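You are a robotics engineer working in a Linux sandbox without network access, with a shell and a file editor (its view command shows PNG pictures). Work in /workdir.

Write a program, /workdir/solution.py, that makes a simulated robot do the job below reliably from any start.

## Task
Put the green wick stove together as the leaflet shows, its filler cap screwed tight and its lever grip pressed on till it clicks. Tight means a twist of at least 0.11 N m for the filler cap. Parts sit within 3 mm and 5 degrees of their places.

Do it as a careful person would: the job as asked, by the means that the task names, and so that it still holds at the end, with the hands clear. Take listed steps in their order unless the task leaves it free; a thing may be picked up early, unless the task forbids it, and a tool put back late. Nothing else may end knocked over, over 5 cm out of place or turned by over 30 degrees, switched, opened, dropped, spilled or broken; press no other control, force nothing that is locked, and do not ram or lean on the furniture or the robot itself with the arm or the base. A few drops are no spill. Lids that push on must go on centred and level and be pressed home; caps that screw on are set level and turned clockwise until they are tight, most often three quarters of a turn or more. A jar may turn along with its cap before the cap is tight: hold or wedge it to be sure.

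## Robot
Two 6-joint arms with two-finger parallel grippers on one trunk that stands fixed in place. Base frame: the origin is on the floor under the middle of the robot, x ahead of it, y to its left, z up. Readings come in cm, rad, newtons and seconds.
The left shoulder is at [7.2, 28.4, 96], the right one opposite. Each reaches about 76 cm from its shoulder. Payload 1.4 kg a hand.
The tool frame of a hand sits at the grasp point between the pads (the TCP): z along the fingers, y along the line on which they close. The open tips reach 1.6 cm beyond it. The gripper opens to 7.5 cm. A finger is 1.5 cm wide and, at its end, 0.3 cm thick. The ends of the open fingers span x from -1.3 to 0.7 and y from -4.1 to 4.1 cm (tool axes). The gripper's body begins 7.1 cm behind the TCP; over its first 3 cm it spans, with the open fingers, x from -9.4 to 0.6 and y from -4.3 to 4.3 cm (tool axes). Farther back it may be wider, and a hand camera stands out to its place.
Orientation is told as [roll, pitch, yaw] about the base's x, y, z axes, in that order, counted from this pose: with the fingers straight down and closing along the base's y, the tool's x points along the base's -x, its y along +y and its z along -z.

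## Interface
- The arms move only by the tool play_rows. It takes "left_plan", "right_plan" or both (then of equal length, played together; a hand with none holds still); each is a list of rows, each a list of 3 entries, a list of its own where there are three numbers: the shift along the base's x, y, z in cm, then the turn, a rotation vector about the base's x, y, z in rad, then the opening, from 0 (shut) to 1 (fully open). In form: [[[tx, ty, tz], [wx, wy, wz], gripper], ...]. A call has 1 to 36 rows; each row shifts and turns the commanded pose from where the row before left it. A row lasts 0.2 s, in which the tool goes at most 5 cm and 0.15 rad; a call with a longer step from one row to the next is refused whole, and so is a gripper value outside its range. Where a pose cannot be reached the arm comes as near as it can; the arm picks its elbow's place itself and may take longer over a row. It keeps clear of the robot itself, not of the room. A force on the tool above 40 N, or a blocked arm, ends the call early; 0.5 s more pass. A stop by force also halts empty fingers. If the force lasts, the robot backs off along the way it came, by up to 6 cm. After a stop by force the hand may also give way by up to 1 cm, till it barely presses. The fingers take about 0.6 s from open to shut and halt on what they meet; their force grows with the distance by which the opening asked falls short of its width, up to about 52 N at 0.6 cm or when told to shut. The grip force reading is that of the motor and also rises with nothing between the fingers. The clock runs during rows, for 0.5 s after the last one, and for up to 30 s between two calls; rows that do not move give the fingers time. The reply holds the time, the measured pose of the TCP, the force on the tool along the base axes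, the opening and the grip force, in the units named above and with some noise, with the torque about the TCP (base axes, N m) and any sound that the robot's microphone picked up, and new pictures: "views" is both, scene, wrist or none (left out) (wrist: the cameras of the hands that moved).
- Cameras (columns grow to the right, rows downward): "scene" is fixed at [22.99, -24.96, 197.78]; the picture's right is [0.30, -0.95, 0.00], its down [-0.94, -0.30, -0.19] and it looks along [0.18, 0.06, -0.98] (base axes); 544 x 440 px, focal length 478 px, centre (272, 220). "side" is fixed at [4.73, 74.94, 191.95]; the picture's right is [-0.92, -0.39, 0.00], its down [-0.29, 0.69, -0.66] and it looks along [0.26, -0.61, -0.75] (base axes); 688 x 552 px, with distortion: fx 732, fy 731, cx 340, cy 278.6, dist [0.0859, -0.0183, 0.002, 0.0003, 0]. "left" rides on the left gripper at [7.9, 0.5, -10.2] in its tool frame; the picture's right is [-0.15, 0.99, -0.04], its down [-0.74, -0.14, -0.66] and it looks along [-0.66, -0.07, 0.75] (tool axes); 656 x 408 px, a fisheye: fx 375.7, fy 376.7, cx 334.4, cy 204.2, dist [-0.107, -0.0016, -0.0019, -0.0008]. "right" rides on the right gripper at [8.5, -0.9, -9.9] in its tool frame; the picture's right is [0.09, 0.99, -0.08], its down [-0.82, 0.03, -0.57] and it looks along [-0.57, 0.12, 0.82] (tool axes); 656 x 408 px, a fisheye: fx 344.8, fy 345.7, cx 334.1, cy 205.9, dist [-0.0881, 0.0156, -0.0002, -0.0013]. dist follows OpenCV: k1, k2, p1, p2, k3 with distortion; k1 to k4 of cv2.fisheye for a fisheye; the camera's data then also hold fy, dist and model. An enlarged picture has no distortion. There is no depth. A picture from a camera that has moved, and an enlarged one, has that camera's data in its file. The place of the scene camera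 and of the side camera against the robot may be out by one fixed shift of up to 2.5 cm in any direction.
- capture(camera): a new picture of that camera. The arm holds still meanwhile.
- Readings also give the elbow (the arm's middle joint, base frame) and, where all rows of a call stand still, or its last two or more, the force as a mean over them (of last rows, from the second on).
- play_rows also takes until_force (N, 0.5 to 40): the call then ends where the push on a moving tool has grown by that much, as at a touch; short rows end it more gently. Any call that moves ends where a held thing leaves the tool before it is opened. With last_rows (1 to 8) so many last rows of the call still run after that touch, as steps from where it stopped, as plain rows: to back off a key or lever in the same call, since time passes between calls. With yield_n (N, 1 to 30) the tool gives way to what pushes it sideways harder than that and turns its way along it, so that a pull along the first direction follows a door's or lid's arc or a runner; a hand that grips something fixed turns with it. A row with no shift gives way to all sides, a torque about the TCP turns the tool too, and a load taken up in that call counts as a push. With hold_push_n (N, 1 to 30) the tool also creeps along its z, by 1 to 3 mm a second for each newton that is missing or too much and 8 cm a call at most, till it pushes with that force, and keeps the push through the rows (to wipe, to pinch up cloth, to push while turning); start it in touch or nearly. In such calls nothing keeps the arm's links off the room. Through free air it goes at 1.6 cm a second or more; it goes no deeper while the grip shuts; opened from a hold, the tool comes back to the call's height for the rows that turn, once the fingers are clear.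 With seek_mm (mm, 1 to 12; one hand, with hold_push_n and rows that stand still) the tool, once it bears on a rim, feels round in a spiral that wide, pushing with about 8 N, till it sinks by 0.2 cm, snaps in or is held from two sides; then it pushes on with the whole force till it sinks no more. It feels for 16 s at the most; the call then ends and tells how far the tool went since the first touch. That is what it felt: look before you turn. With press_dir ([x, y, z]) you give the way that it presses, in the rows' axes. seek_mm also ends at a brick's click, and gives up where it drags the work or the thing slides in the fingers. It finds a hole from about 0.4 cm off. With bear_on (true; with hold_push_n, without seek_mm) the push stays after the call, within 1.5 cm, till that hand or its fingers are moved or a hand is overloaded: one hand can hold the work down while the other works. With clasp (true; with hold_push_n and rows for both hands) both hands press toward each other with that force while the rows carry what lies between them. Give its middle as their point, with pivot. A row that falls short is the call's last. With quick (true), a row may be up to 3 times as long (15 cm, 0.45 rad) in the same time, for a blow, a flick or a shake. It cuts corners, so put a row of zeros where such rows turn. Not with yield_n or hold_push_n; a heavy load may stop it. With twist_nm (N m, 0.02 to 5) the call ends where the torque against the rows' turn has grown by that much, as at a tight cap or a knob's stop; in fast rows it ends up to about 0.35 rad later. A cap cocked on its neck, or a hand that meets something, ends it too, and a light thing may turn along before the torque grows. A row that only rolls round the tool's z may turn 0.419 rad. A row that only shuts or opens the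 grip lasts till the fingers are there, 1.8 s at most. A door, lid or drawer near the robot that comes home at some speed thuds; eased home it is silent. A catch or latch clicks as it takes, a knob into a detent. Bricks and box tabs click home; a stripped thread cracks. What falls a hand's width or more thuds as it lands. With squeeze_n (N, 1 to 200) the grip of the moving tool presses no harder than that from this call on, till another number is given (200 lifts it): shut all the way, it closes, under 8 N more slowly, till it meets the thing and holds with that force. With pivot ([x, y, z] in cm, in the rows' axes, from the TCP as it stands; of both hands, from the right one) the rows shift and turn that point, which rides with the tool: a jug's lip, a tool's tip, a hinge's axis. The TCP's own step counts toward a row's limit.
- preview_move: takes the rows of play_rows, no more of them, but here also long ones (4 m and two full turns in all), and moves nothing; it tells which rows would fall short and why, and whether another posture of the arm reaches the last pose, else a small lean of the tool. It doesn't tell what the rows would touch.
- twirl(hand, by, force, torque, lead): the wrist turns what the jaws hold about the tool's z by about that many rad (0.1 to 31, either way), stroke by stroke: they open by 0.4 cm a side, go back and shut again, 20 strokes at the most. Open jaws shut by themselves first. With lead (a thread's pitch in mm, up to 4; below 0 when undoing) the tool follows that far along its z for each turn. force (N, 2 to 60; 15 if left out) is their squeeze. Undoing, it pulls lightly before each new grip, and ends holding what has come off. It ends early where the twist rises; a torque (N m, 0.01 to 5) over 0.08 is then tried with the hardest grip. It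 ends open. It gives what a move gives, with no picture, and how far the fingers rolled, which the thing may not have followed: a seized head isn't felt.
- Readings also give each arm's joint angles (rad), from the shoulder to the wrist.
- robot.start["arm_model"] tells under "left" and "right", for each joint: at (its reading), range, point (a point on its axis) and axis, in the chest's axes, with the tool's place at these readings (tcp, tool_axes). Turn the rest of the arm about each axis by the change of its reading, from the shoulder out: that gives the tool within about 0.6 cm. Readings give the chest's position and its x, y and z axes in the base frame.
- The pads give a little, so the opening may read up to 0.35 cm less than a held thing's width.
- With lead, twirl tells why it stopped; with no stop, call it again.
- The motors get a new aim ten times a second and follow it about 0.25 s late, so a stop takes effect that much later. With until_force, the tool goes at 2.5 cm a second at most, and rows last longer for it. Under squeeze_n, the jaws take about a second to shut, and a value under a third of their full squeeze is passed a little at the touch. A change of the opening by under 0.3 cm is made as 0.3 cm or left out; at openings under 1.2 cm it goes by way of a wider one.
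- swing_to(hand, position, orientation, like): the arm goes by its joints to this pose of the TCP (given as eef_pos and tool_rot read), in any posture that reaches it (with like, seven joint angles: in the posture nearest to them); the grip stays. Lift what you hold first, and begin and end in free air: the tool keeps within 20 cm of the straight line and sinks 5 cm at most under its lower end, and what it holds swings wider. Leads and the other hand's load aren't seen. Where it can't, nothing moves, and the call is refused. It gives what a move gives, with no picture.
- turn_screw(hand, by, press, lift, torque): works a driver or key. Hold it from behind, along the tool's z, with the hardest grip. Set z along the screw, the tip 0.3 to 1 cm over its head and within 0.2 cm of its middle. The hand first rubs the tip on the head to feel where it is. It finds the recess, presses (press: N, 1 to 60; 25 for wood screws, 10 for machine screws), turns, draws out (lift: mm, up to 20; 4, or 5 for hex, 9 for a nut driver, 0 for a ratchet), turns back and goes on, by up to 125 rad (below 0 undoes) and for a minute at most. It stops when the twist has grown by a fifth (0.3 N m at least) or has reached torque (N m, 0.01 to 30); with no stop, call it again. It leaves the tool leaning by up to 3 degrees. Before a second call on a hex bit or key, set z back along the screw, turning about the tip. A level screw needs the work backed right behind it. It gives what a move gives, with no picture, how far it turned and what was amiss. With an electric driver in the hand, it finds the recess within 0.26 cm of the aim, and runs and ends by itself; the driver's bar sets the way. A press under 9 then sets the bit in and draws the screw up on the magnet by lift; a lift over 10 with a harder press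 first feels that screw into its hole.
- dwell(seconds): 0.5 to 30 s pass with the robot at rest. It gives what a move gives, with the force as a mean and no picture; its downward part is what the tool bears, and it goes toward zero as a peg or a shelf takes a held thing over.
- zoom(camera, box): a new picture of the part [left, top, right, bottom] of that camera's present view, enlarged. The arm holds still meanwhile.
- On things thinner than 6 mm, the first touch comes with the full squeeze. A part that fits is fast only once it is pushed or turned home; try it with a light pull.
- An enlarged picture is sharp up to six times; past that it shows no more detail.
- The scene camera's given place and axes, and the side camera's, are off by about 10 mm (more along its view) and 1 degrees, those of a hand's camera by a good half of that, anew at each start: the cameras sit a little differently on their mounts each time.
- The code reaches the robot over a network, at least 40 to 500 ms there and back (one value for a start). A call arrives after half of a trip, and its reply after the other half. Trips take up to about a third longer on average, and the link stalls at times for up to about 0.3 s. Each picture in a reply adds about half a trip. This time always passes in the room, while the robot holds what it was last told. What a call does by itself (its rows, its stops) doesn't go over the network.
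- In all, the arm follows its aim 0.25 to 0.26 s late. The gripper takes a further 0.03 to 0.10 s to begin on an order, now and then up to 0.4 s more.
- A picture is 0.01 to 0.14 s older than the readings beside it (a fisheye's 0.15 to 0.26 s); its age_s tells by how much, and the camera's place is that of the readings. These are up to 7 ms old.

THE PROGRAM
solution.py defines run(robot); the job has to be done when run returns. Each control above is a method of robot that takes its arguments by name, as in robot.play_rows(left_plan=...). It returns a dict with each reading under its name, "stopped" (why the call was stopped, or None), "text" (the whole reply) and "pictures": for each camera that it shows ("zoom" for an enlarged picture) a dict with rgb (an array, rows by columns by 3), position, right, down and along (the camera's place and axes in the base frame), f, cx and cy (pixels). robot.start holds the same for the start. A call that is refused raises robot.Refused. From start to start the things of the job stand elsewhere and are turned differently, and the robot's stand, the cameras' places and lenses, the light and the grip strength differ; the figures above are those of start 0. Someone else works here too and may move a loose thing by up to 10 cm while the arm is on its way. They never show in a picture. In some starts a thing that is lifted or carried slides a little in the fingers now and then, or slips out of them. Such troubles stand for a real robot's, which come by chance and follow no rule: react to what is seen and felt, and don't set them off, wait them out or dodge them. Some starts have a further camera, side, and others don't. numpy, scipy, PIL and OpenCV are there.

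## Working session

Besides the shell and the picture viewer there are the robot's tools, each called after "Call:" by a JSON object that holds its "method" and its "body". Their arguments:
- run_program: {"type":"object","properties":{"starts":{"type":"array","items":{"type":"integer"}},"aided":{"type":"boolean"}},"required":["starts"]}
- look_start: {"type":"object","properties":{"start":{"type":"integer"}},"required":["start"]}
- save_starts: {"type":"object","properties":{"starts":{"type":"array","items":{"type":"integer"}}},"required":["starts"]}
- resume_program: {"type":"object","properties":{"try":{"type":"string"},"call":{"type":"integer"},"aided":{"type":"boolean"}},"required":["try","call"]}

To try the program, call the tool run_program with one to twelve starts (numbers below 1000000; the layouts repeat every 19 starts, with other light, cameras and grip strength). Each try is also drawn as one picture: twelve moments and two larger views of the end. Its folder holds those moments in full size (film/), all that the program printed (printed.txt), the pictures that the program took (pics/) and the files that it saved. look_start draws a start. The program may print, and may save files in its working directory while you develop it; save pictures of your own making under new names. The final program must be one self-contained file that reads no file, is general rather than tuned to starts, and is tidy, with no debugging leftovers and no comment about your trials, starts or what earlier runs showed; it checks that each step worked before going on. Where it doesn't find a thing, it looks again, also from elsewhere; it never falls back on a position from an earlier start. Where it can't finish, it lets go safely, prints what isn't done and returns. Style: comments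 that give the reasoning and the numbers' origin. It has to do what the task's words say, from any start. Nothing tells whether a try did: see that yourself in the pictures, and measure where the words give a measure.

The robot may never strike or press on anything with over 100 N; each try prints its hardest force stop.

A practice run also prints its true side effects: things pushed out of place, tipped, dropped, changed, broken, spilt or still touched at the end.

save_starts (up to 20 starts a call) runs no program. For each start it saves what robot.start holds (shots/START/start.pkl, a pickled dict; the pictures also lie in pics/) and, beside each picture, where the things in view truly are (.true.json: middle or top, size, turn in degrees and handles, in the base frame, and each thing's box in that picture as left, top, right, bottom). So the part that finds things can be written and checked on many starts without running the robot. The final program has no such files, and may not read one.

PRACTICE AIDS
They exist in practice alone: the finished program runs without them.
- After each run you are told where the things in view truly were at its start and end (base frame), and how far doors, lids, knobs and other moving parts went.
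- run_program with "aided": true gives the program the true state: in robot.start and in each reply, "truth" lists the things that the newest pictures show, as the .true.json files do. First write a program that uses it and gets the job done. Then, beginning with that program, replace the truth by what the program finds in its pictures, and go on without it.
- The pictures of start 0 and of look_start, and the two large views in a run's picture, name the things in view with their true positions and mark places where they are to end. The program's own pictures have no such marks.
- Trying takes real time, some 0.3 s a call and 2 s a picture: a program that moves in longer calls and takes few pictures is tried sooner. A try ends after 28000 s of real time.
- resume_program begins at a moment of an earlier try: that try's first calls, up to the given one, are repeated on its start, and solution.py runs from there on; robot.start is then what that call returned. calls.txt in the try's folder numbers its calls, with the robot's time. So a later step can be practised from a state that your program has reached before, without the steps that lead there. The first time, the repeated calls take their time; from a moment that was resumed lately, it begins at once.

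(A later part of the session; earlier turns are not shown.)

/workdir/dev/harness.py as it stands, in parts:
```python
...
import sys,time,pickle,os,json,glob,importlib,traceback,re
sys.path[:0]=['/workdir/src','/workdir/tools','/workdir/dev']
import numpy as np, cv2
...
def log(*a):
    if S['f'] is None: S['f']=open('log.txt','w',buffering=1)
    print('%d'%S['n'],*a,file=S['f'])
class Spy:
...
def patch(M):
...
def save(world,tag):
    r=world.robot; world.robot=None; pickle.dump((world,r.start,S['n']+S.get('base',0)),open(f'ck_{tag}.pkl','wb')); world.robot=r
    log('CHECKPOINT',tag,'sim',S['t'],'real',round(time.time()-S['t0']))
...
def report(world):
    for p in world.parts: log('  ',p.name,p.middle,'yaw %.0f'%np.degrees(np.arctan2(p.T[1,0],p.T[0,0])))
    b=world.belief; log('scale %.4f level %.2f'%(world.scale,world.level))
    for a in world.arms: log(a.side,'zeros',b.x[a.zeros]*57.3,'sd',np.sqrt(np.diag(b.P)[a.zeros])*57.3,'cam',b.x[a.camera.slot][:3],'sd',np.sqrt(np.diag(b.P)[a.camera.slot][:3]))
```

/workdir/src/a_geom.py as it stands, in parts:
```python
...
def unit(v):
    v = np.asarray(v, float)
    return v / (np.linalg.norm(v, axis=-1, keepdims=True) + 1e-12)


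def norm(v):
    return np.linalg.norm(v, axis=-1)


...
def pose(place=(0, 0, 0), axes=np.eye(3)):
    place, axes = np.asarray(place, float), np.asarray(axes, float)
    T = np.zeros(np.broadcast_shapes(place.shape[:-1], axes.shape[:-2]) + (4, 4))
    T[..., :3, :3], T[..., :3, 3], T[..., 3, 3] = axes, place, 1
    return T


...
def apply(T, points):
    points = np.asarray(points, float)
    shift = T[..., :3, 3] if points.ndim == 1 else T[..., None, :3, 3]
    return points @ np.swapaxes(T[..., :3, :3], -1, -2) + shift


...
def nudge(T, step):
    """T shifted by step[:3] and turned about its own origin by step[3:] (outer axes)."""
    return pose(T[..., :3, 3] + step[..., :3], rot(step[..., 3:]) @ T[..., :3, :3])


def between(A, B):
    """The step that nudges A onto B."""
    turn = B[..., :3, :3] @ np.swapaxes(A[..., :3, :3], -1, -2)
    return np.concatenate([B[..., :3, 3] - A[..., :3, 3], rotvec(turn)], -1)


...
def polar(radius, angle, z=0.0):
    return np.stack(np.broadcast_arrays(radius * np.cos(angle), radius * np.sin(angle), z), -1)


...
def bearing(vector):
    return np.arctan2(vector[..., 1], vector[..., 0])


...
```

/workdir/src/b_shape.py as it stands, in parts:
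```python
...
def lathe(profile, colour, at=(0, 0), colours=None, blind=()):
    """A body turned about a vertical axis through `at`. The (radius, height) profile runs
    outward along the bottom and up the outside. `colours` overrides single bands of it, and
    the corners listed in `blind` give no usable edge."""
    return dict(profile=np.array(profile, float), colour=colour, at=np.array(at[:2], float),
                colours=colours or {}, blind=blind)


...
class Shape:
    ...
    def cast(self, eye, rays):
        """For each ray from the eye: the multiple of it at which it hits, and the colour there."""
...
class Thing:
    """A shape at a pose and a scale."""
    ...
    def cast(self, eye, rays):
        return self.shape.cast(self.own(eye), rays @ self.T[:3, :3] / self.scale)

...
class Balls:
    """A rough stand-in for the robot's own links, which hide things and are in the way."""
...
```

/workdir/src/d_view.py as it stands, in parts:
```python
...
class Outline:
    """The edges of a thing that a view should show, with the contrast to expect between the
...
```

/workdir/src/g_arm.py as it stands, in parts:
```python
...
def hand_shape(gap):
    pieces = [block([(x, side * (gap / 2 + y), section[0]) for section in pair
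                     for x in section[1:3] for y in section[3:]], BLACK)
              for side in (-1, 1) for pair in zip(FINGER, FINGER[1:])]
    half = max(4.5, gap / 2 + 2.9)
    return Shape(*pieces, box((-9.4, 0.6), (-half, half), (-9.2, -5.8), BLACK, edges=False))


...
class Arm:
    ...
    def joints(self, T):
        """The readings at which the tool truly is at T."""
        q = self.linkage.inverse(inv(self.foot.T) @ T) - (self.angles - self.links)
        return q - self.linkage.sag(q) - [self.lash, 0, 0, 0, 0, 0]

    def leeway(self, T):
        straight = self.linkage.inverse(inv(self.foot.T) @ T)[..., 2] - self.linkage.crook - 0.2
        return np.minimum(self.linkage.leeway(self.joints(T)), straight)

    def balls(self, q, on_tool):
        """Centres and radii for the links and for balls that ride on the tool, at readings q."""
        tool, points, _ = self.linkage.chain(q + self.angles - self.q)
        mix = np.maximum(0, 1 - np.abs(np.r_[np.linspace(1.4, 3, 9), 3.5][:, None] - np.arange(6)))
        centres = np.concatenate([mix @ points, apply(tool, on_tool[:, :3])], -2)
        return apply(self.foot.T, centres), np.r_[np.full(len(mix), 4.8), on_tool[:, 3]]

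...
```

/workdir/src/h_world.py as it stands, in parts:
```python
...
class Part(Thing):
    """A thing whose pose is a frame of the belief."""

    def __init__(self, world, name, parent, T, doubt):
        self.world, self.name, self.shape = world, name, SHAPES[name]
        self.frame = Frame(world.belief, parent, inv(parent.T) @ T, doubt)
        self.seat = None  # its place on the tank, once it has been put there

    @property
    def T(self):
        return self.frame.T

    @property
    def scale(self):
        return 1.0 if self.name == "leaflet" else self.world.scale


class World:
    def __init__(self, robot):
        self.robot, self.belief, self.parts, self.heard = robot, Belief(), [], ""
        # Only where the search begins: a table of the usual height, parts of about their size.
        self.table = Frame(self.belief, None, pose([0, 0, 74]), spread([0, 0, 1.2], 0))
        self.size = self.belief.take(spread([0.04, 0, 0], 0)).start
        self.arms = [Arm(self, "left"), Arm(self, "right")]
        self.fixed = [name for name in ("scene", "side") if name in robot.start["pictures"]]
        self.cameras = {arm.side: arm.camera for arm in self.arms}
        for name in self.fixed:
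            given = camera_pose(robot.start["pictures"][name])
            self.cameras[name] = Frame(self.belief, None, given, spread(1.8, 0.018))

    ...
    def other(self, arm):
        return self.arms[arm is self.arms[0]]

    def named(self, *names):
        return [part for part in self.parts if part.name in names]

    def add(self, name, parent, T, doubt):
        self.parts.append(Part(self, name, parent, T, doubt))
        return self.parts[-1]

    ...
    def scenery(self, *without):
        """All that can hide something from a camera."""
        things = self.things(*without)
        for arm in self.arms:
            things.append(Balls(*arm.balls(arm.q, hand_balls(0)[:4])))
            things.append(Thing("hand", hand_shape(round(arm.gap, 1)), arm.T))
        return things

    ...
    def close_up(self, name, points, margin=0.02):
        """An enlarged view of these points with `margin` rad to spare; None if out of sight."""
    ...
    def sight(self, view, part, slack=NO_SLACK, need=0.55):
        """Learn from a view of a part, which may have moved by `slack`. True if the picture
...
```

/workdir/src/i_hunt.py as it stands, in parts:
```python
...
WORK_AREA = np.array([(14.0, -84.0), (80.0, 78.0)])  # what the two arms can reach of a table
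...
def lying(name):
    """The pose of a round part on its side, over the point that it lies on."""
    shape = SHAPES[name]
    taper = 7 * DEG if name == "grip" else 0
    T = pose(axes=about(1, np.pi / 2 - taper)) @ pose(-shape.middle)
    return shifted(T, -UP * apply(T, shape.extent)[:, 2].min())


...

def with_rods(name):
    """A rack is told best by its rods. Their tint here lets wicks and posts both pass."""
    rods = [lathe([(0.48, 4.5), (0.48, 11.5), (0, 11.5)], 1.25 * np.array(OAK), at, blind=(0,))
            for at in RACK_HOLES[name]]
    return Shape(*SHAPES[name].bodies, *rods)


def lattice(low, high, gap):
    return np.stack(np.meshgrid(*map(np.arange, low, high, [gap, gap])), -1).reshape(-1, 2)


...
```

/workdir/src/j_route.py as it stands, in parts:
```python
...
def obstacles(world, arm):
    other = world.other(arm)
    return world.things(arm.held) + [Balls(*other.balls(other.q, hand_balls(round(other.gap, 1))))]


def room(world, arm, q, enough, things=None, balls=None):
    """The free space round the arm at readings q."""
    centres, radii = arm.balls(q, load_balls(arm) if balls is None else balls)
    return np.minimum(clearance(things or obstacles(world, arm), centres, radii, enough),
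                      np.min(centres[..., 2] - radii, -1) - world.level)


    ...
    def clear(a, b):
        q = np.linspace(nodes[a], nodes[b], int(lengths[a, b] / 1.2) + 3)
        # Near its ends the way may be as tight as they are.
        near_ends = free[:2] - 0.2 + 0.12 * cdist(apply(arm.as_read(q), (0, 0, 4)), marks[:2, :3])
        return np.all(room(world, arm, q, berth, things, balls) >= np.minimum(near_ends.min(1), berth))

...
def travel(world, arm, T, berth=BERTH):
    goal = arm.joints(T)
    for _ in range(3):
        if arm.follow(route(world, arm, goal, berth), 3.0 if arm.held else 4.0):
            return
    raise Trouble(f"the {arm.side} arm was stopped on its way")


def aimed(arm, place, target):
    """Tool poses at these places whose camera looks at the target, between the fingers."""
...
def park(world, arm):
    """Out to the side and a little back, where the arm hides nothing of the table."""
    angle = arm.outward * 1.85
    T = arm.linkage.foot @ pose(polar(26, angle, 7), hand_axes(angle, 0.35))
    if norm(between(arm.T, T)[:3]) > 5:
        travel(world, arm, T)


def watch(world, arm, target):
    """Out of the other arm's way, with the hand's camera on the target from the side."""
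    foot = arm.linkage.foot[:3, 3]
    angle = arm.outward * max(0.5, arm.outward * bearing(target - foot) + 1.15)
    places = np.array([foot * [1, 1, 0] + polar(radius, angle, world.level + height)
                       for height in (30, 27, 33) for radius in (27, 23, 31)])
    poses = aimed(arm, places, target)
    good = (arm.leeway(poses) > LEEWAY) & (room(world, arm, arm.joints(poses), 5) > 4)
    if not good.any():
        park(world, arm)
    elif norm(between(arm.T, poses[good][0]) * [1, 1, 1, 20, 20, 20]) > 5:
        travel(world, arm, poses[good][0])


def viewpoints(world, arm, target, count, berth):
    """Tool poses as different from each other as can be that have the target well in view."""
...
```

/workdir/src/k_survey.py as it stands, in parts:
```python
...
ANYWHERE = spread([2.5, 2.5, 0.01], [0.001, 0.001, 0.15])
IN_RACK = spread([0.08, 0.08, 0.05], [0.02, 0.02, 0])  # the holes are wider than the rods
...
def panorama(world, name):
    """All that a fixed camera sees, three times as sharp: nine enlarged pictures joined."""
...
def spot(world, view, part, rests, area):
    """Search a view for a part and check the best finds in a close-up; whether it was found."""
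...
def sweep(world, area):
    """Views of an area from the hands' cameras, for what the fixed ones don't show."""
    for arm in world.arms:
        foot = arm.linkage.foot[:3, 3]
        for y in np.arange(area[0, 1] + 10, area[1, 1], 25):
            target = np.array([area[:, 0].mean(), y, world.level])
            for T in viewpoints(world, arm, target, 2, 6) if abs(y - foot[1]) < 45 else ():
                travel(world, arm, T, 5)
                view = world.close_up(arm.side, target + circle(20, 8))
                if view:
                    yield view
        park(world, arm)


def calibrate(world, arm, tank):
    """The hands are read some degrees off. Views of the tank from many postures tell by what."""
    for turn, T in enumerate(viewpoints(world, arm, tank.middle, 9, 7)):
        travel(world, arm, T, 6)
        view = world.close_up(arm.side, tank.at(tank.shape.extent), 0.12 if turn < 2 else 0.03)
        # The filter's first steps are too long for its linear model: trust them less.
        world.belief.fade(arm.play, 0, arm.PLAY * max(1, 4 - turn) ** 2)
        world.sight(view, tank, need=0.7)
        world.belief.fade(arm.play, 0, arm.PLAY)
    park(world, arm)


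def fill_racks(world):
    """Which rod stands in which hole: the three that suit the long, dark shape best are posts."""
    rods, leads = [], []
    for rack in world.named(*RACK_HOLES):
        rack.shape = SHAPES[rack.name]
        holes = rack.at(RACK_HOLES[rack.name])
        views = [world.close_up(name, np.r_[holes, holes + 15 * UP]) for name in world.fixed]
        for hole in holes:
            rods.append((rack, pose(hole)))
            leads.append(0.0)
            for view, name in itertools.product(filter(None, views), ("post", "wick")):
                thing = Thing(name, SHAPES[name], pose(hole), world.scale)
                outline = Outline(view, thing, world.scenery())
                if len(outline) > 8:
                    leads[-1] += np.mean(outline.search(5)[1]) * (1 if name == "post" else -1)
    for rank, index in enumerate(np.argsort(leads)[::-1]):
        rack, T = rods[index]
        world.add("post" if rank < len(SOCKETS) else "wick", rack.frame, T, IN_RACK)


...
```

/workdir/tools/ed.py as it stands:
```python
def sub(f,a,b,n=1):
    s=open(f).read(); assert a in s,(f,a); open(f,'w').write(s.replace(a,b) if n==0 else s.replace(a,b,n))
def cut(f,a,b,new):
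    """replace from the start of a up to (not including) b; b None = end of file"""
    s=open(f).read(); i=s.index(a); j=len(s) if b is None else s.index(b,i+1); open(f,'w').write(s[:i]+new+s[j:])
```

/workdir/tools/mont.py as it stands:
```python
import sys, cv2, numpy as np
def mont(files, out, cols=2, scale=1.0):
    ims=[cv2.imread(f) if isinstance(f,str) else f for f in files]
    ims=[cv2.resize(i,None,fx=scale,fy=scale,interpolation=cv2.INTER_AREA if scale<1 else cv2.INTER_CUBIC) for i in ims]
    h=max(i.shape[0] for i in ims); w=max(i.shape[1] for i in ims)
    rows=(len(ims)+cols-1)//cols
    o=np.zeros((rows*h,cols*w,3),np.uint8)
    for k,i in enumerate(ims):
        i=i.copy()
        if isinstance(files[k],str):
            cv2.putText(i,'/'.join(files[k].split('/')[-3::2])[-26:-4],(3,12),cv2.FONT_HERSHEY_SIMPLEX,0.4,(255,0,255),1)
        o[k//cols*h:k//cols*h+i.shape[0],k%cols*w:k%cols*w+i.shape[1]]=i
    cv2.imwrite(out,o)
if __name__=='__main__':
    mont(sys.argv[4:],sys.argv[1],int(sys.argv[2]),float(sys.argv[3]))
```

Call:
{"method": "run_program", "body": {"starts": [38,39,40,41,42,43]}}

```text
start 38: the program ran to its end; ended at 195 s after 85 calls; force stops 0; side effects: none; picture: runs/011_start38/film.png
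truly, at the start (base frame, cm): stove tank middle [50.5, -11.5, 79.2], turned -81.0 degrees; stove wick middle [28.0, 4.2, 80.1], turned 105.0 degrees; stove wick middle [40.4, -59.6, 80.1], turned 179.0 degrees; stove wick middle [39.8, -56.3, 80.1], turned 44.0 degrees; stove wick middle [39.1, -53.0, 80.1], turned -53.0 degrees; stove wick middle [37.4, -63.7, 80.1], turned 39.0 degrees; stove wick middle [27.9, 8.4, 80.1], turned -17.0 degrees; stove wick middle [36.1, -57.1, 80.1], turned 74.0 degrees; stove wick middle [28.1, 0.0, 80.1], turned -172.0 degrees; narrow burner sleeve middle [44.0, 29.2, 78.2], turned 163.0 degrees; wide burner sleeve middle [59.2, -40.3, 78.6], turned -24.0 degrees; heat shield middle [30.2, -42.5, 79.1], turned 149.0 degrees; flame spreader middle [30.3, 15.9, 75.8], turned 24.0 degrees; stove post middle [35.4, -53.7, 81.8], turned -132.0 degrees; stove post middle [36.8, -60.4, 81.8], turned -91.0 degrees; stove post middle [41.1, -62.9, 81.8], turned -69.0 degrees
truly, at the end (base frame, cm): stove tank middle [50.5, -11.5, 79.2], turned -81.0 degrees; stove wick middle [28.0, 4.2, 80.1], turned 105.0 degrees; stove wick middle [40.4, -59.6, 80.1], turned 179.0 degrees; stove wick middle [39.8, -56.3, 80.1], turned 44.0 degrees; stove wick middle [39.1, -53.0, 80.1], turned -53.0 degrees; stove wick middle [37.4, -63.7, 80.1], turned 39.0 degrees; stove wick middle [27.9, 8.4, 80.1], turned -17.0 degrees; stove wick middle [36.1, -57.1, 80.1], turned 74.0 degrees; stove wick middle [28.1, 0.0, 80.1], turned -172.0 degrees; narrow burner sleeve middle [44.0, 29.2, 78.2], turned 163.0 degrees; wide burner sleeve middle [59.2, -40.3, 78.6], turned -24.0 degrees; heat shield middle [30.2, -42.5, 79.1], turned 149.0 degrees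; flame spreader middle [30.3, 15.9, 75.8], turned 24.0 degrees; stove post middle [35.4, -53.7, 81.8], turned -132.0 degrees; stove post middle [36.8, -60.4, 81.8], turned -91.0 degrees; stove post middle [41.1, -62.9, 81.8], turned -69.0 degrees

start 39: the program ran to its end; ended at 198 s after 82 calls; force stops 0; side effects: none; picture: runs/011_start39/film.png
truly, at the start (base frame, cm): stove tank middle [41.6, -11.1, 78.1], turned -92.0 degrees; stove wick middle [32.6, -39.5, 79.1], turned 136.0 degrees; stove wick middle [36.5, -39.2, 79.1], turned -54.0 degrees; stove wick middle [33.2, -46.5, 79.1], turned -145.0 degrees; stove wick middle [33.5, -50.0, 79.1], turned 92.0 degrees; stove wick middle [36.8, -42.7, 79.1], turned 40.0 degrees; stove wick middle [24.8, 8.8, 79.1], turned -19.0 degrees; stove wick middle [37.1, -46.2, 79.1], turned 49.0 degrees; stove wick middle [37.4, -49.6, 79.1], turned 82.0 degrees; narrow burner sleeve middle [28.7, 33.5, 77.0], turned -155.0 degrees; wide burner sleeve middle [27.8, -31.2, 77.5], turned -90.0 degrees; heat shield middle [52.6, -38.2, 78.0], turned 30.0 degrees; flame spreader middle [25.6, 20.9, 74.6], turned 161.0 degrees; stove post middle [32.9, -43.0, 80.8], turned -121.0 degrees; stove post middle [24.8, 4.5, 80.8], turned -83.0 degrees; stove post middle [24.9, 0.1, 80.8], turned 101.0 degrees
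truly, at the end (base frame, cm): stove tank middle [41.6, -11.1, 78.1], turned -92.0 degrees; stove wick middle [32.6, -39.5, 79.1], turned 136.0 degrees; stove wick middle [36.5, -39.2, 79.1], turned -54.0 degrees; stove wick middle [33.2, -46.5, 79.1], turned -145.0 degrees; stove wick middle [33.5, -50.0, 79.1], turned 92.0 degrees; stove wick middle [36.8, -42.7, 79.1], turned 40.0 degrees; stove wick middle [24.8, 8.8, 79.1], turned -19.0 degrees; stove wick middle [37.1, -46.2, 79.1], turned 49.0 degrees; stove wick middle [37.4, -49.6, 79.1], turned 82.0 degrees; narrow burner sleeve middle [28.7, 33.5, 77.0], turned -155.0 degrees; wide burner sleeve middle [27.8, -31.2, 77.5], turned -90.0 degrees; heat shield middle [52.6, -38.2, 78.0], turned 30.0 degrees; flame spreader middle [25.6, 20.9, 74.6], turned 161.0 degrees; stove post middle [32.9, -43.0, 80.8], turned -121.0 degrees; stove post middle [24.8, 4.5, 80.8], turned -83.0 degrees; stove post middle [24.9, 0.1, 80.8], turned 101.0 degrees

start 40: the program ran to its end; ended at 196 s after 83 calls; force stops 0; side effects: none; picture: runs/011_start40/film.png
truly, at the start (base frame, cm): stove tank middle [46.0, -19.1, 79.8], turned 162.0 degrees; stove wick middle [24.2, -55.9, 80.8], turned 20.0 degrees; stove wick middle [23.8, -59.5, 80.8], turned -120.0 degrees; stove wick middle [23.4, -63.1, 80.8], turned -145.0 degrees; stove wick middle [23.1, -66.7, 80.8], turned -8.0 degrees; stove wick middle [28.2, -56.4, 80.8], turned 13.0 degrees; stove wick middle [27.8, -59.9, 80.8], turned -138.0 degrees; stove wick middle [27.4, -63.5, 80.8], turned 151.0 degrees; stove wick middle [27.0, -67.1, 80.8], turned -31.0 degrees; narrow burner sleeve middle [38.1, 28.7, 78.7], turned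 -10.0 degrees; wide burner sleeve middle [29.6, -39.3, 79.2], turned -91.0 degrees; heat shield middle [49.9, -44.4, 79.7], turned -20.0 degrees; flame spreader middle [52.5, 25.5, 76.1], turned 109.0 degrees; stove post middle [29.6, 5.0, 82.5], turned -3.0 degrees; stove post middle [30.3, 0.5, 82.5], turned -24.0 degrees; stove post middle [30.9, -3.9, 82.5], turned 59.0 degrees
truly, at the end (base frame, cm): stove tank middle [46.0, -19.1, 79.8], turned 162.0 degrees; stove wick middle [24.2, -55.9, 80.8], turned 20.0 degrees; stove wick middle [23.8, -59.5, 80.8], turned -120.0 degrees; stove wick middle [23.4, -63.1, 80.8], turned -145.0 degrees; stove wick middle [23.1, -66.7, 80.8], turned -8.0 degrees; stove wick middle [28.2, -56.4, 80.8], turned 13.0 degrees; stove wick middle [27.8, -59.9, 80.8], turned -138.0 degrees; stove wick middle [27.4, -63.5, 80.8], turned 151.0 degrees; stove wick middle [27.0, -67.1, 80.8], turned -31.0 degrees; narrow burner sleeve middle [38.1, 28.7, 78.7], turned -10.0 degrees; wide burner sleeve middle [29.6, -39.3, 79.2], turned -91.0 degrees; heat shield middle [49.9, -44.4, 79.7], turned -20.0 degrees; flame spreader middle [52.5, 25.5, 76.1], turned 109.0 degrees; stove post middle [29.6, 5.0, 82.5], turned -3.0 degrees; stove post middle [30.3, 0.5, 82.5], turned -24.0 degrees; stove post middle [30.9, -3.9, 82.5], turned 59.0 degrees

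start 41: the program ran to its end; ended at 202 s after 87 calls; force stops 0; side effects: none; picture: runs/011_start41/film.png
truly, at the start (base frame, cm): stove tank middle [45.9, -13.9, 79.2], turned -76.0 degrees; stove wick middle [24.4, 9.4, 80.2], turned 113.0 degrees; stove wick middle [24.9, 6.0, 80.2], turned 34.0 degrees; stove wick middle [29.2, 3.0, 80.2], turned 54.0 degrees; stove wick middle [25.8, -0.9, 80.2], turned 153.0 degrees; stove wick middle [28.3, 9.9, 80.2], turned 54.0 degrees; stove wick middle [35.1, -53.7, 80.2], turned -69.0 degrees; stove wick middle [34.2, -58.0, 80.2], turned 108.0 degrees; stove wick middle [28.7, 6.5, 80.2], turned 121.0 degrees; narrow burner sleeve middle [31.1, 28.9, 78.1], turned 67.0 degrees; wide burner sleeve middle [44.7, -36.3, 78.6], turned -91.0 degrees; heat shield middle [31.2, -39.4, 79.1], turned -167.0 degrees; flame spreader middle [24.1, -29.7, 75.7], turned 147.0 degrees; stove post middle [29.7, -0.4, 81.8], turned -94.0 degrees; stove post middle [25.4, 2.5, 81.8], turned -96.0 degrees; stove post middle [36.0, -49.5, 81.8], turned 152.0 degrees
truly, at the end (base frame, cm): stove tank middle [45.9, -13.9, 79.2], turned -76.0 degrees; stove wick middle [24.4, 9.4, 80.2], turned 113.0 degrees; stove wick middle [24.9, 6.0, 80.2], turned 34.0 degrees; stove wick middle [29.2, 3.0, 80.2], turned 54.0 degrees; stove wick middle [25.8, -0.9, 80.2], turned 153.0 degrees; stove wick middle [28.3, 9.9, 80.2], turned 54.0 degrees; stove wick middle [35.1, -53.7, 80.2], turned -69.0 degrees; stove wick middle [34.2, -58.0, 80.2], turned 108.0 degrees; stove wick middle [28.7, 6.5, 80.2], turned 121.0 degrees; narrow burner sleeve middle [31.1, 28.9, 78.1], turned 67.0 degrees; wide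 burner sleeve middle [44.7, -36.3, 78.6], turned -91.0 degrees; heat shield middle [31.2, -39.4, 79.1], turned -167.0 degrees; flame spreader middle [24.1, -29.7, 75.7], turned 147.0 degrees; stove post middle [29.7, -0.4, 81.8], turned -94.0 degrees; stove post middle [25.4, 2.5, 81.8], turned -96.0 degrees; stove post middle [36.0, -49.5, 81.8], turned 152.0 degrees

start 42: the program ran to its end; ended at 207 s after 85 calls; force stops 0; side effects: none; picture: runs/011_start42/film.png
truly, at the start (base frame, cm): stove tank middle [59.6, -6.7, 78.5], turned -82.0 degrees; stove wick middle [49.3, -49.0, 79.4], turned 29.0 degrees; stove wick middle [34.4, 9.3, 79.4], turned 52.0 degrees; stove wick middle [35.0, 6.0, 79.4], turned -92.0 degrees; stove wick middle [35.7, 2.7, 79.4], turned -26.0 degrees; stove wick middle [46.8, -45.6, 79.4], turned -59.0 degrees; stove wick middle [38.1, 10.0, 79.4], turned -174.0 degrees; stove wick middle [38.7, 6.7, 79.4], turned 125.0 degrees; stove wick middle [39.4, 3.4, 79.4], turned 170.0 degrees; narrow burner sleeve middle [41.8, 22.9, 77.4], turned 106.0 degrees; wide burner sleeve middle [49.5, -30.3, 77.9], turned -97.0 degrees; heat shield middle [70.7, -34.4, 78.4], turned -109.0 degrees; flame spreader middle [41.0, 30.8, 75.1], turned -50.0 degrees; stove post middle [37.5, 13.4, 81.1], turned 134.0 degrees; stove post middle [33.8, 12.7, 81.1], turned 132.0 degrees; stove post middle [51.8, -52.4, 81.1], turned 11.0 degrees
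truly, at the end (base frame, cm): stove tank middle [59.6, -6.7, 78.5], turned -82.0 degrees; stove wick middle [49.3, -49.0, 79.4], turned 29.0 degrees; stove wick middle [34.4, 9.3, 79.4], turned 52.0 degrees; stove wick middle [35.0, 6.0, 79.4], turned -92.0 degrees; stove wick middle [35.7, 2.7, 79.4], turned -26.0 degrees; stove wick middle [46.8, -45.6, 79.4], turned -59.0 degrees; stove wick middle [38.1, 10.0, 79.4], turned -174.0 degrees; stove wick middle [38.7, 6.7, 79.4], turned 125.0 degrees; stove wick middle [39.4, 3.4, 79.4], turned 170.0 degrees; narrow burner sleeve middle [41.8, 22.9, 77.4], turned 106.0 degrees; wide burner sleeve middle [49.5, -30.3, 77.9], turned -97.0 degrees; heat shield middle [70.7, -34.4, 78.4], turned -109.0 degrees; flame spreader middle [41.0, 30.8, 75.1], turned -50.0 degrees; stove post middle [37.5, 13.4, 81.1], turned 134.0 degrees; stove post middle [33.8, 12.7, 81.1], turned 132.0 degrees; stove post middle [51.8, -52.4, 81.1], turned 11.0 degrees

start 43: the program ran to its end; ended at 246 s after 98 calls; force stops 0; side effects: none; picture: runs/011_start43/film.png
truly, at the start (base frame, cm): stove tank middle [53.8, 11.6, 78.3], turned -85.0 degrees; stove wick middle [45.0, -32.0, 79.2], turned 81.0 degrees; stove wick middle [44.1, -28.6, 79.2], turned 80.0 degrees; stove wick middle [43.3, -25.1, 79.2], turned -158.0 degrees; stove wick middle [42.4, -21.7, 79.2], turned 31.0 degrees; stove wick middle [41.2, -33.0, 79.2], turned 0.0 degrees; stove wick middle [40.3, -29.6, 79.2], turned 18.0 degrees; stove wick middle [39.4, -26.1, 79.2], turned -27.0 degrees; stove wick middle [38.5, -22.7, 79.2], turned -14.0 degrees; narrow burner sleeve middle [59.7, 51.8, 77.2], turned -49.0 degrees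; wide burner sleeve middle [35.5, -10.8, 77.7], turned -118.0 degrees; heat shield middle [65.6, -11.4, 78.2], turned -94.0 degrees; flame spreader middle [42.5, 52.9, 74.6], turned 121.0 degrees; stove post middle [36.7, 28.4, 81.0], turned 110.0 degrees; stove post middle [37.5, 32.8, 81.0], turned 92.0 degrees; stove post middle [38.4, 37.2, 81.0], turned -143.0 degrees
truly, at the end (base frame, cm): stove tank middle [53.8, 11.6, 78.3], turned -85.0 degrees; stove wick middle [45.0, -32.0, 79.2], turned 81.0 degrees; stove wick middle [44.1, -28.6, 79.2], turned 80.0 degrees; stove wick middle [43.3, -25.1, 79.2], turned -158.0 degrees; stove wick middle [42.4, -21.7, 79.2], turned 31.0 degrees; stove wick middle [41.2, -33.0, 79.2], turned 0.0 degrees; stove wick middle [40.3, -29.6, 79.2], turned 18.0 degrees; stove wick middle [39.4, -26.1, 79.2], turned -27.0 degrees; stove wick middle [38.5, -22.7, 79.2], turned -14.0 degrees; narrow burner sleeve middle [59.7, 51.8, 77.2], turned -49.0 degrees; wide burner sleeve middle [35.5, -10.8, 77.7], turned -118.0 degrees; heat shield middle [65.6, -11.4, 78.2], turned -94.0 degrees; flame spreader middle [42.5, 52.9, 74.6], turned 121.0 degrees; stove post middle [36.7, 28.4, 81.0], turned 110.0 degrees; stove post middle [37.5, 32.8, 81.0], turned 92.0 degrees; stove post middle [38.4, 37.2, 81.0], turned -143.0 degrees
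```

```bash
cd /workdir; for d in runs/011*; do echo $d; grep -E "MISSING|CHECK|Error|False|None|zeros" $d/log.txt | cut -c1-170; done
```

```text
runs/011_start38
85 MISSING [] ['scene', 'side']
85 left zeros [-1.08  0.44  0.34  3.02 -3.16  0.97] sd [0.74 0.2  0.46 0.42 0.13 0.49] cam [0.6  0.5  0.09] sd [0.08 0.13 0.17]
85 right zeros [-0.16  0.05 -0.61  4.89 -0.47  2.68] sd [0.74 0.19 0.43 0.43 0.1  0.5 ] cam [ 0.01 -0.01 -0.01] sd [0.06 0.12 0.11]
85 CHECKPOINT survey sim 194.6 real 369
runs/011_start39
40  see#13 side tank False sup 0.37 n600 sh0.69 step [1.54 2.44 2.12] [-0.14 -0.04 -0.41] sw 0.008 
82 MISSING [] ['scene', 'side']
82 left zeros [ 1.52 -0.1  -0.26  3.89  0.58 -2.01] sd [0.78 0.21 0.34 0.36 0.12 0.5 ] cam [-0.54  0.25 -0.25] sd [0.06 0.11 0.15]
82 right zeros [ 1.06 -0.22 -0.04 -2.78 -2.93  4.63] sd [0.78 0.22 0.54 0.53 0.11 0.5 ] cam [-0.37  0.4   0.93] sd [0.06 0.11 0.09]
82 CHECKPOINT survey sim 197.6 real 352
runs/011_start40
83 MISSING [] ['scene', 'side']
83 left zeros [-0.84 -0.21 -0.24 -2.41 -1.94 -1.81] sd [0.75 0.27 0.41 0.39 0.13 0.5 ] cam [ 0.29 -0.11  0.22] sd [0.08 0.13 0.19]
83 right zeros [-0.84 -0.07  0.43  0.93 -1.44 -1.09] sd [0.75 0.21 0.62 0.61 0.12 0.5 ] cam [ 0.45 -0.33 -0.54] sd [0.06 0.12 0.13]
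83 CHECKPOINT survey sim 196.3 real 359
runs/011_start41
87 MISSING [] ['scene', 'side']
87 left zeros [ 0.18 -0.42  0.09  1.07  1.4   0.75] sd [0.75 0.27 0.39 0.38 0.11 0.51] cam [-0.37  0.06  0.24] sd [0.09 0.14 0.16]
87 right zeros [-0.45  0.25  0.01 -0.46 -1.97  1.85] sd [0.74 0.22 0.65 0.66 0.11 0.49] cam [ 1.03  0.01 -0.92] sd [0.06 0.12 0.11]
87 CHECKPOINT survey sim 202.3 real 368
runs/011_start42
85 MISSING [] ['scene', 'side']
85 left zeros [-0.16  0.17 -0.46 -0.59 -1.36 -2.01] sd [0.73 0.22 0.7  0.67 0.11 0.5 ] cam [-0.39  0.2   0.14] sd [0.07 0.12 0.14]
85 right zeros [-0.    0.42  0.14  0.22 -0.26  0.28] sd [0.73 0.21 0.28 0.25 0.11 0.51] cam [ 0.47  0.25 -0.53] sd [0.07 0.13 0.15]
85 CHECKPOINT survey sim 207.2 real 374
runs/011_start43
49  see#12 side tank False sup 0.00 n600 sh0.71 step [0.22 0.06 0.21] [-0.    0.01 -0.24] sw -0.001 
98  see#31 left short rack False sup 0.51 n484 sh0.83 step [-0.05  0.02  0.05] [ 0.15 -0.14  0.43] sw -0.024 
98 MISSING [] ['scene', 'side']
98 left zeros [ 0.09  0.38  0.18  1.02  0.97 -2.13] sd [0.79 0.19 0.48 0.48 0.1  0.5 ] cam [ 0.2  -0.08  0.15] sd [0.06 0.12 0.13]
98 right zeros [-0.51 -0.07  0.25  2.34 -0.76  0.16] sd [0.78 0.25 0.47 0.48 0.1  0.5 ] cam [-0.2  -0.46  0.23] sd [0.09 0.13 0.15]
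98 CHECKPOINT survey sim 238.1 real 422
```

```bash
cd /workdir && python tools/mont.py tmp/a.png 3 0.7 runs/011_start39/s0013.jpg runs/011_start43/s0012.jpg runs/011_start43/s0031.jpg runs/011_start43/pics/000_scene.png runs/011_start43/pics/000_side.png runs/011_start39/pics/000_side.png; grep -E "^[0-9]+    " runs/011_start43/log.txt | cut -c1-100; grep see# runs/011_start43/log.txt | head -12 | cut -c1-80
```

```text
98    tank [52.97 11.06 78.8 ] yaw 95
98    ring [ 63.84 -34.58  75.18] yaw 98
98    stand [56.82 37.71 75.11] yaw 16
98    shield [ 64.62 -12.08  78.7 ] yaw -4
98    wide sleeve [ 34.51 -11.24  78.2 ] yaw -3
98    leaflet [88.94 22.29 86.45] yaw 3
98    narrow sleeve [59.01 51.18 77.71] yaw 4
98    long rack [ 40.73 -27.85  75.98] yaw 104
98    spreader [41.84 52.44 75.17] yaw -0
98    grip [34.39 13.68 74.7 ] yaw -178
98    cap [35.63 21.95 74.69] yaw -0
98    post [ 40.1  -33.56  81.52] yaw -0
98    post [ 39.23 -30.07  81.52] yaw -0
98    post [ 42.23 -25.62  81.52] yaw -0
98    wick [ 43.1  -29.11  79.79] yaw -0
98    wick [ 41.36 -22.13  79.79] yaw -0
98    wick [ 38.36 -26.59  79.79] yaw -0
98    wick [ 37.49 -23.1   79.79] yaw -0
98    wick [ 43.97 -32.59  79.79] yaw -0
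98    short rack [36.75 32.31 79.44] yaw 78
15  see#1 scene tank True sup 0.99 n600 sh0.74 step [ 0.05 -0.01  0.86] [0.23 0.
17  see#2 scene ring True sup 0.88 n458 sh0.70 step [ 0.01 -0.02 -0.  ] [ 0.01  
19  see#3 scene stand True sup 0.97 n518 sh0.68 step [ 0.    0.01 -0.05] [-0.08 
21  see#4 scene shield True sup 0.85 n294 sh0.86 step [-0.02 -0.03 -0.  ] [ 0.03
23  see#5 scene wide sleeve True sup 0.84 n295 sh0.86 step [-0.   -0.03  0.02] [
27  see#6 scene narrow sleeve True sup 0.84 n231 sh0.87 step [0.09 0.14 0.03] [-
29  see#7 scene long rack True sup 0.76 n600 sh0.82 step [ 0.03 -0.14  0.01] [-0
33  see#8 scene spreader True sup 0.99 n168 sh0.61 step [0.03 0.12 0.02] [-0. -0
35  see#9 scene grip True sup 0.91 n69 sh0.67 step [-0.    0.   -0.01] [ 0.   -0
38  see#10 scene cap True sup 0.84 n73 sh0.78 step [0.   0.02 0.  ] [-0.  0. -0.
48  see#11 scene tank True sup 0.99 n600 sh0.76 step [-0.    0.   -0.01] [ 0.01 
49  see#12 side tank False sup 0.00 n600 sh0.71 step [0.22 0.06 0.21] [-0.    0.
```

View /workdir/tmp/a.png

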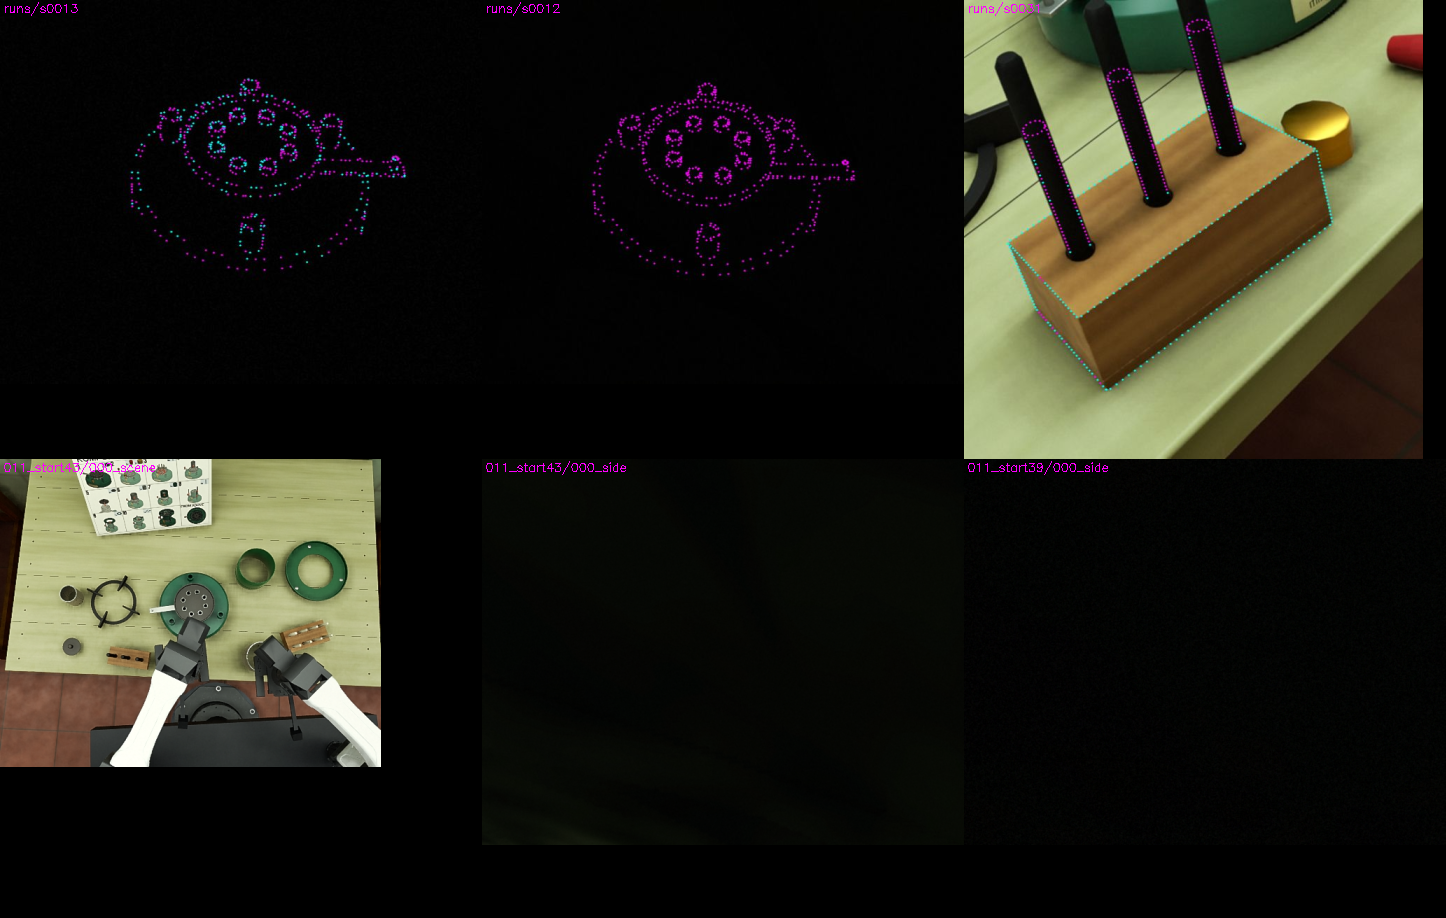

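```bash
cd /workdir && python - <<'E'
import sys; sys.path.insert(0,'tools')
from ed import *
cut('src/i_hunt.py','def with_rods','def lattice','''def guises(name):
    """The shapes to look for. A rack is told best with its rods: mostly wicks, or mostly posts.
    The tint of the wicks here lets a few posts among them pass."""
    if name not in RACK_HOLES:
        return [SHAPES[name]]
    return [Shape(*SHAPES[name].bodies, *[lathe([(r, 4.5), (r, top), (0, top)], tint, at, blind=(0,))
                                          for at in RACK_HOLES[name]])
            for r, top, tint in ((0.48, 11.5, 1.25 * np.array(OAK)), (0.59, 15.0, BLACK))]


''')
f='src/k_survey.py'
cut(f,'def fill_racks',None,'''def fill(world, rack, cameras):
    """Stand a rod in each hole; for each, how much more it looks like a post than a wick."""
    holes, leads = rack.at(RACK_HOLES[rack.name]), []
    views = [world.close_up(name, np.r_[holes, holes + 15 * UP]) for name in cameras]
    for hole in holes:
        leads.append(0.0)
        for view, name in itertools.product(filter(None, views), ("post", "wick")):
            thing = Thing(name, SHAPES[name], pose(hole), world.scale)
            outline = Outline(view, thing, world.scenery())
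            if len(outline) > 8:
                leads[-1] += np.mean(outline.search(5)[1]) * (1 if name == "post" else -1)
    return {world.add("post" if lead > 0 else "wick", rack.frame, pose(hole), IN_RACK): lead
            for hole, lead in zip(holes, leads)}


def survey(world):
    for arm in world.arms:
        park(world, arm)
    names = ["tank", "ring", "stand", "shield", "wide sleeve", "leaflet", "narrow sleeve",
             "long rack", "short rack", "spreader", "grip", "cap"]  # the plainest to see first
    missing, rods = [Part(world, name, world.table, np.eye(4), ANYWHERE) for name in names], {}

    def find(view, part):
        area = WORK_AREA + [35 * (part.name == "leaflet"), 0]
        for part.shape in guises(part.name):
            if spot(world, view, part, [lying("grip") if part.name == "grip" else np.eye(4)], area):
                part.shape = SHAPES[part.name]
                world.parts.append(part)
                missing.remove(part)
                return True

    def search(views):
        for view in views if missing else ():
            for part in list(missing):
                if find(view, part) and part.name in RACK_HOLES:
                    rods.update(fill(world, part, sorted({view.name, *world.fixed})))
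                if part.name == "tank" and part not in missing:
                    check_cameras(world, part)
            if all(part.name == "leaflet" for part in missing):
                return missing.clear()

    search(panorama(world, name) for name in ("scene", "side") if name in world.fixed)
    tank = world.named("tank")[0]
    for arm in world.arms:
        calibrate(world, arm, tank)
    search(sweep(world, WORK_AREA))
    for rank, part in enumerate(sorted(rods, key=rods.get, reverse=True)):
        part.name = "post" if rank < len(SOCKETS) else "wick"
        part.shape = SHAPES[part.name]
    return missing
''')
sub(f,'def calibrate(','''def check_cameras(world, tank):
    """Tie the fixed cameras to the tank, and do without a side camera that doesn't show it."""
    for name in world.fixed:
        view = world.close_up(name, tank.at(tank.shape.extent), 0.06)
        if not world.sight(view, tank, need=0.7) and name == "side":
            del world.cameras[name]


def calibrate(''')
f='src/h_world.py'
sub(f,'''        self.fixed = [name for name in ("scene", "side") if name in robot.start["pictures"]]
''','')
sub(f,'''        for name in self.fixed:
            given''','''        for name in sorted({"scene", "side"} & set(robot.start["pictures"])):
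            given''')
sub(f,'''    @property
    def level(self):''','''    @property
    def fixed(self):
        return list(self.cameras)[2:]

    @property
    def level(self):''')
f='src/j_route.py'
cut(f,'def watch(',None,'''def viewpoints(world, arm, target, berth, things=None):
    """Tool poses that have the target well in view, with the free space round each."""
    random, foot, count = np.random.default_rng(1), arm.linkage.foot[:3, 3], 2500
    places = foot * [1, 1, 0] + polar(random.uniform(18, 58, count),
                                      bearing(target - foot) + random.uniform(-1.2, 1.2, count),
                                      world.level + random.uniform(15, 36, count))
    poses = nudge(aimed(arm, places, target), random.normal(0, [0, 0, 0, 0.2, 0.2, 0.35], (count, 6)))
    poses = np.r_[[arm.T], poses]
    x, y, z = apply(inv(poses @ arm.camera.local), target).T
    poses = poses[(np.abs(x) < 0.6 * z) & (np.abs(y / z + 0.15) < 0.25) & (z > 24)]
    poses = poses[arm.leeway(poses) > 0.15][:400]
    free = room(world, arm, arm.joints(poses), berth + 3, things)
    return poses[free > berth], free[free > berth]


def varied(arm, poses, count):
    """So many of the poses, as different from each other as can be, from the outside in."""
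    q, chosen = arm.joints(poses) * [2, 2, 1, 1, 1, 0.7], []
    for _ in range(min(count, len(poses))):
        chosen.append(cdist(q, np.r_[[q.mean(0)], q[chosen]]).min(1).argmax())
    return poses[sorted(chosen, key=lambda index: -arm.outward * q[index, 0])]


def watch(world, arm, target, busy):
    """Keep out of the way of the other arm, which is to go through the tool poses `busy`, and
    have the camera on the target from the side of the last of them, whose own sees no depth."""
    worker = world.other(arm)
    stops = worker.joints(np.array(busy))
    way = np.concatenate([np.linspace(a, b, 5) for a, b in zip(stops, np.roll(stops, 1, 0))])
    centres, radii = worker.balls(way, np.array([(0, 0, -9, 11.0), (0, 0, 1, 7.0)]))
    things = obstacles(world, arm) + [Balls(centres.reshape(-1, 3), np.tile(radii, len(way)))]
    poses, free = viewpoints(world, arm, target, 3.5, things)
    if not len(poses):
        return park(world, arm)
    rays = (poses @ arm.camera.local)[:, :3, 3] - target
    hand = Thing("hand", hand_shape(2.0), busy[-1])
    in_sight = cast(world.things(worker.held) + [hand], target, rays)[0] > 1
    merit = (in_sight + np.minimum(np.abs(unit(rays) @ busy[-1][:3, 1]), 0.7) + 0.05 * free
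             - 0.004 * norm(rays) + 0.2 * (norm(between(arm.T, poses)) < 1e-6))
    if norm(between(arm.T, poses[merit.argmax()])) > 1e-6:
        travel(world, arm, poses[merit.argmax()])
''')
f='src/k_survey.py'
sub(f,'viewpoints(world, arm, target, 2, 6)','varied(arm, viewpoints(world, arm, target, 6)[0], 2)')
sub(f,'viewpoints(world, arm, tank.middle, 9, 7)','varied(arm, viewpoints(world, arm, tank.middle, 7)[0], 9)')
E
cat > solution.py <<'E'
import sys; sys.path.insert(0,'/workdir/dev')
from harness import *
import k_survey as M, cProfile
def run(robot):
    patch(M); w=M.World(Spy(robot)); p=cProfile.Profile(time.process_time); p.enable()
    log({k:v for k,v in os.environ.items() if 'THREAD' in k},cv2.getNumThreads())
    try: log('MISSING',[p.name for p in M.survey(w)],w.fixed)
    except Exception: log(traceback.format_exc())
    p.disable(); p.dump_stats('prof'); report(w); save(w,'survey')
E
```

```text
(no output)
```

Call:
{"method": "run_program", "body": {"starts": [43,44]}}

```text
start 43: the program ran to its end; ended at 241 s after 81 calls; force stops 0; side effects: none; picture: runs/012_start43/film.png
truly, at the start (base frame, cm): stove tank middle [53.8, 11.6, 78.3], turned -85.0 degrees; stove wick middle [45.0, -32.0, 79.2], turned 81.0 degrees; stove wick middle [44.1, -28.6, 79.2], turned 80.0 degrees; stove wick middle [43.3, -25.1, 79.2], turned -158.0 degrees; stove wick middle [42.4, -21.7, 79.2], turned 31.0 degrees; stove wick middle [41.2, -33.0, 79.2], turned 0.0 degrees; stove wick middle [40.3, -29.6, 79.2], turned 18.0 degrees; stove wick middle [39.4, -26.1, 79.2], turned -27.0 degrees; stove wick middle [38.5, -22.7, 79.2], turned -14.0 degrees; narrow burner sleeve middle [59.7, 51.8, 77.2], turned -49.0 degrees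; wide burner sleeve middle [35.5, -10.8, 77.7], turned -118.0 degrees; heat shield middle [65.6, -11.4, 78.2], turned -94.0 degrees; flame spreader middle [42.5, 52.9, 74.6], turned 121.0 degrees; stove post middle [36.7, 28.4, 81.0], turned 110.0 degrees; stove post middle [37.5, 32.8, 81.0], turned 92.0 degrees; stove post middle [38.4, 37.2, 81.0], turned -143.0 degrees
truly, at the end (base frame, cm): stove tank middle [53.8, 11.6, 78.3], turned -85.0 degrees; stove wick middle [45.0, -32.0, 79.2], turned 81.0 degrees; stove wick middle [44.1, -28.6, 79.2], turned 80.0 degrees; stove wick middle [43.3, -25.1, 79.2], turned -158.0 degrees; stove wick middle [42.4, -21.7, 79.2], turned 31.0 degrees; stove wick middle [41.2, -33.0, 79.2], turned 0.0 degrees; stove wick middle [40.3, -29.6, 79.2], turned 18.0 degrees; stove wick middle [39.4, -26.1, 79.2], turned -27.0 degrees; stove wick middle [38.5, -22.7, 79.2], turned -14.0 degrees; narrow burner sleeve middle [59.7, 51.8, 77.2], turned -49.0 degrees; wide burner sleeve middle [35.5, -10.8, 77.7], turned -118.0 degrees; heat shield middle [65.6, -11.4, 78.2], turned -94.0 degrees; flame spreader middle [42.5, 52.9, 74.6], turned 121.0 degrees; stove post middle [36.7, 28.4, 81.0], turned 110.0 degrees; stove post middle [37.5, 32.8, 81.0], turned 92.0 degrees; stove post middle [38.4, 37.2, 81.0], turned -143.0 degrees

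start 44: the program ran to its end; ended at 189 s after 89 calls; force stops 0; side effects: none; picture: runs/012_start44/film.png
truly, at the start (base frame, cm): stove tank middle [60.9, -7.7, 78.1], turned -80.0 degrees; stove wick middle [40.6, 21.7, 79.1], turned 171.0 degrees; stove wick middle [40.9, 18.2, 79.1], turned -69.0 degrees; stove wick middle [41.3, 14.7, 79.1], turned 148.0 degrees; stove wick middle [41.7, 11.2, 79.1], turned -87.0 degrees; stove wick middle [44.5, 22.1, 79.1], turned 86.0 degrees; stove wick middle [44.9, 18.6, 79.1], turned 156.0 degrees; stove wick middle [45.2, 15.1, 79.1], turned -41.0 degrees; stove wick middle [45.6, 11.6, 79.1], turned -97.0 degrees; narrow burner sleeve middle [67.0, 40.0, 77.1], turned -72.0 degrees; wide burner sleeve middle [68.0, -37.2, 77.6], turned -106.0 degrees; heat shield middle [49.9, -36.2, 78.0], turned -38.0 degrees; flame spreader middle [41.5, 37.6, 74.6], turned 109.0 degrees; stove post middle [47.2, -45.7, 80.9], turned 150.0 degrees; stove post middle [46.2, -50.1, 80.9], turned -135.0 degrees; stove post middle [45.3, -54.4, 80.9], turned -76.0 degrees
truly, at the end (base frame, cm): stove tank middle [60.9, -7.7, 78.1], turned -80.0 degrees; stove wick middle [40.6, 21.7, 79.1], turned 171.0 degrees; stove wick middle [40.9, 18.2, 79.1], turned -69.0 degrees; stove wick middle [41.3, 14.7, 79.1], turned 148.0 degrees; stove wick middle [41.7, 11.2, 79.1], turned -87.0 degrees; stove wick middle [44.5, 22.1, 79.1], turned 86.0 degrees; stove wick middle [44.9, 18.6, 79.1], turned 156.0 degrees; stove wick middle [45.2, 15.1, 79.1], turned -41.0 degrees; stove wick middle [45.6, 11.6, 79.1], turned -97.0 degrees; narrow burner sleeve middle [67.0, 40.0, 77.1], turned -72.0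 degrees; wide burner sleeve middle [68.0, -37.2, 77.6], turned -106.0 degrees; heat shield middle [49.9, -36.2, 78.0], turned -38.0 degrees; flame spreader middle [41.5, 37.6, 74.6], turned 109.0 degrees; stove post middle [47.2, -45.7, 80.9], turned 150.0 degrees; stove post middle [46.2, -50.1, 80.9], turned -135.0 degrees; stove post middle [45.3, -54.4, 80.9], turned -76.0 degrees
```

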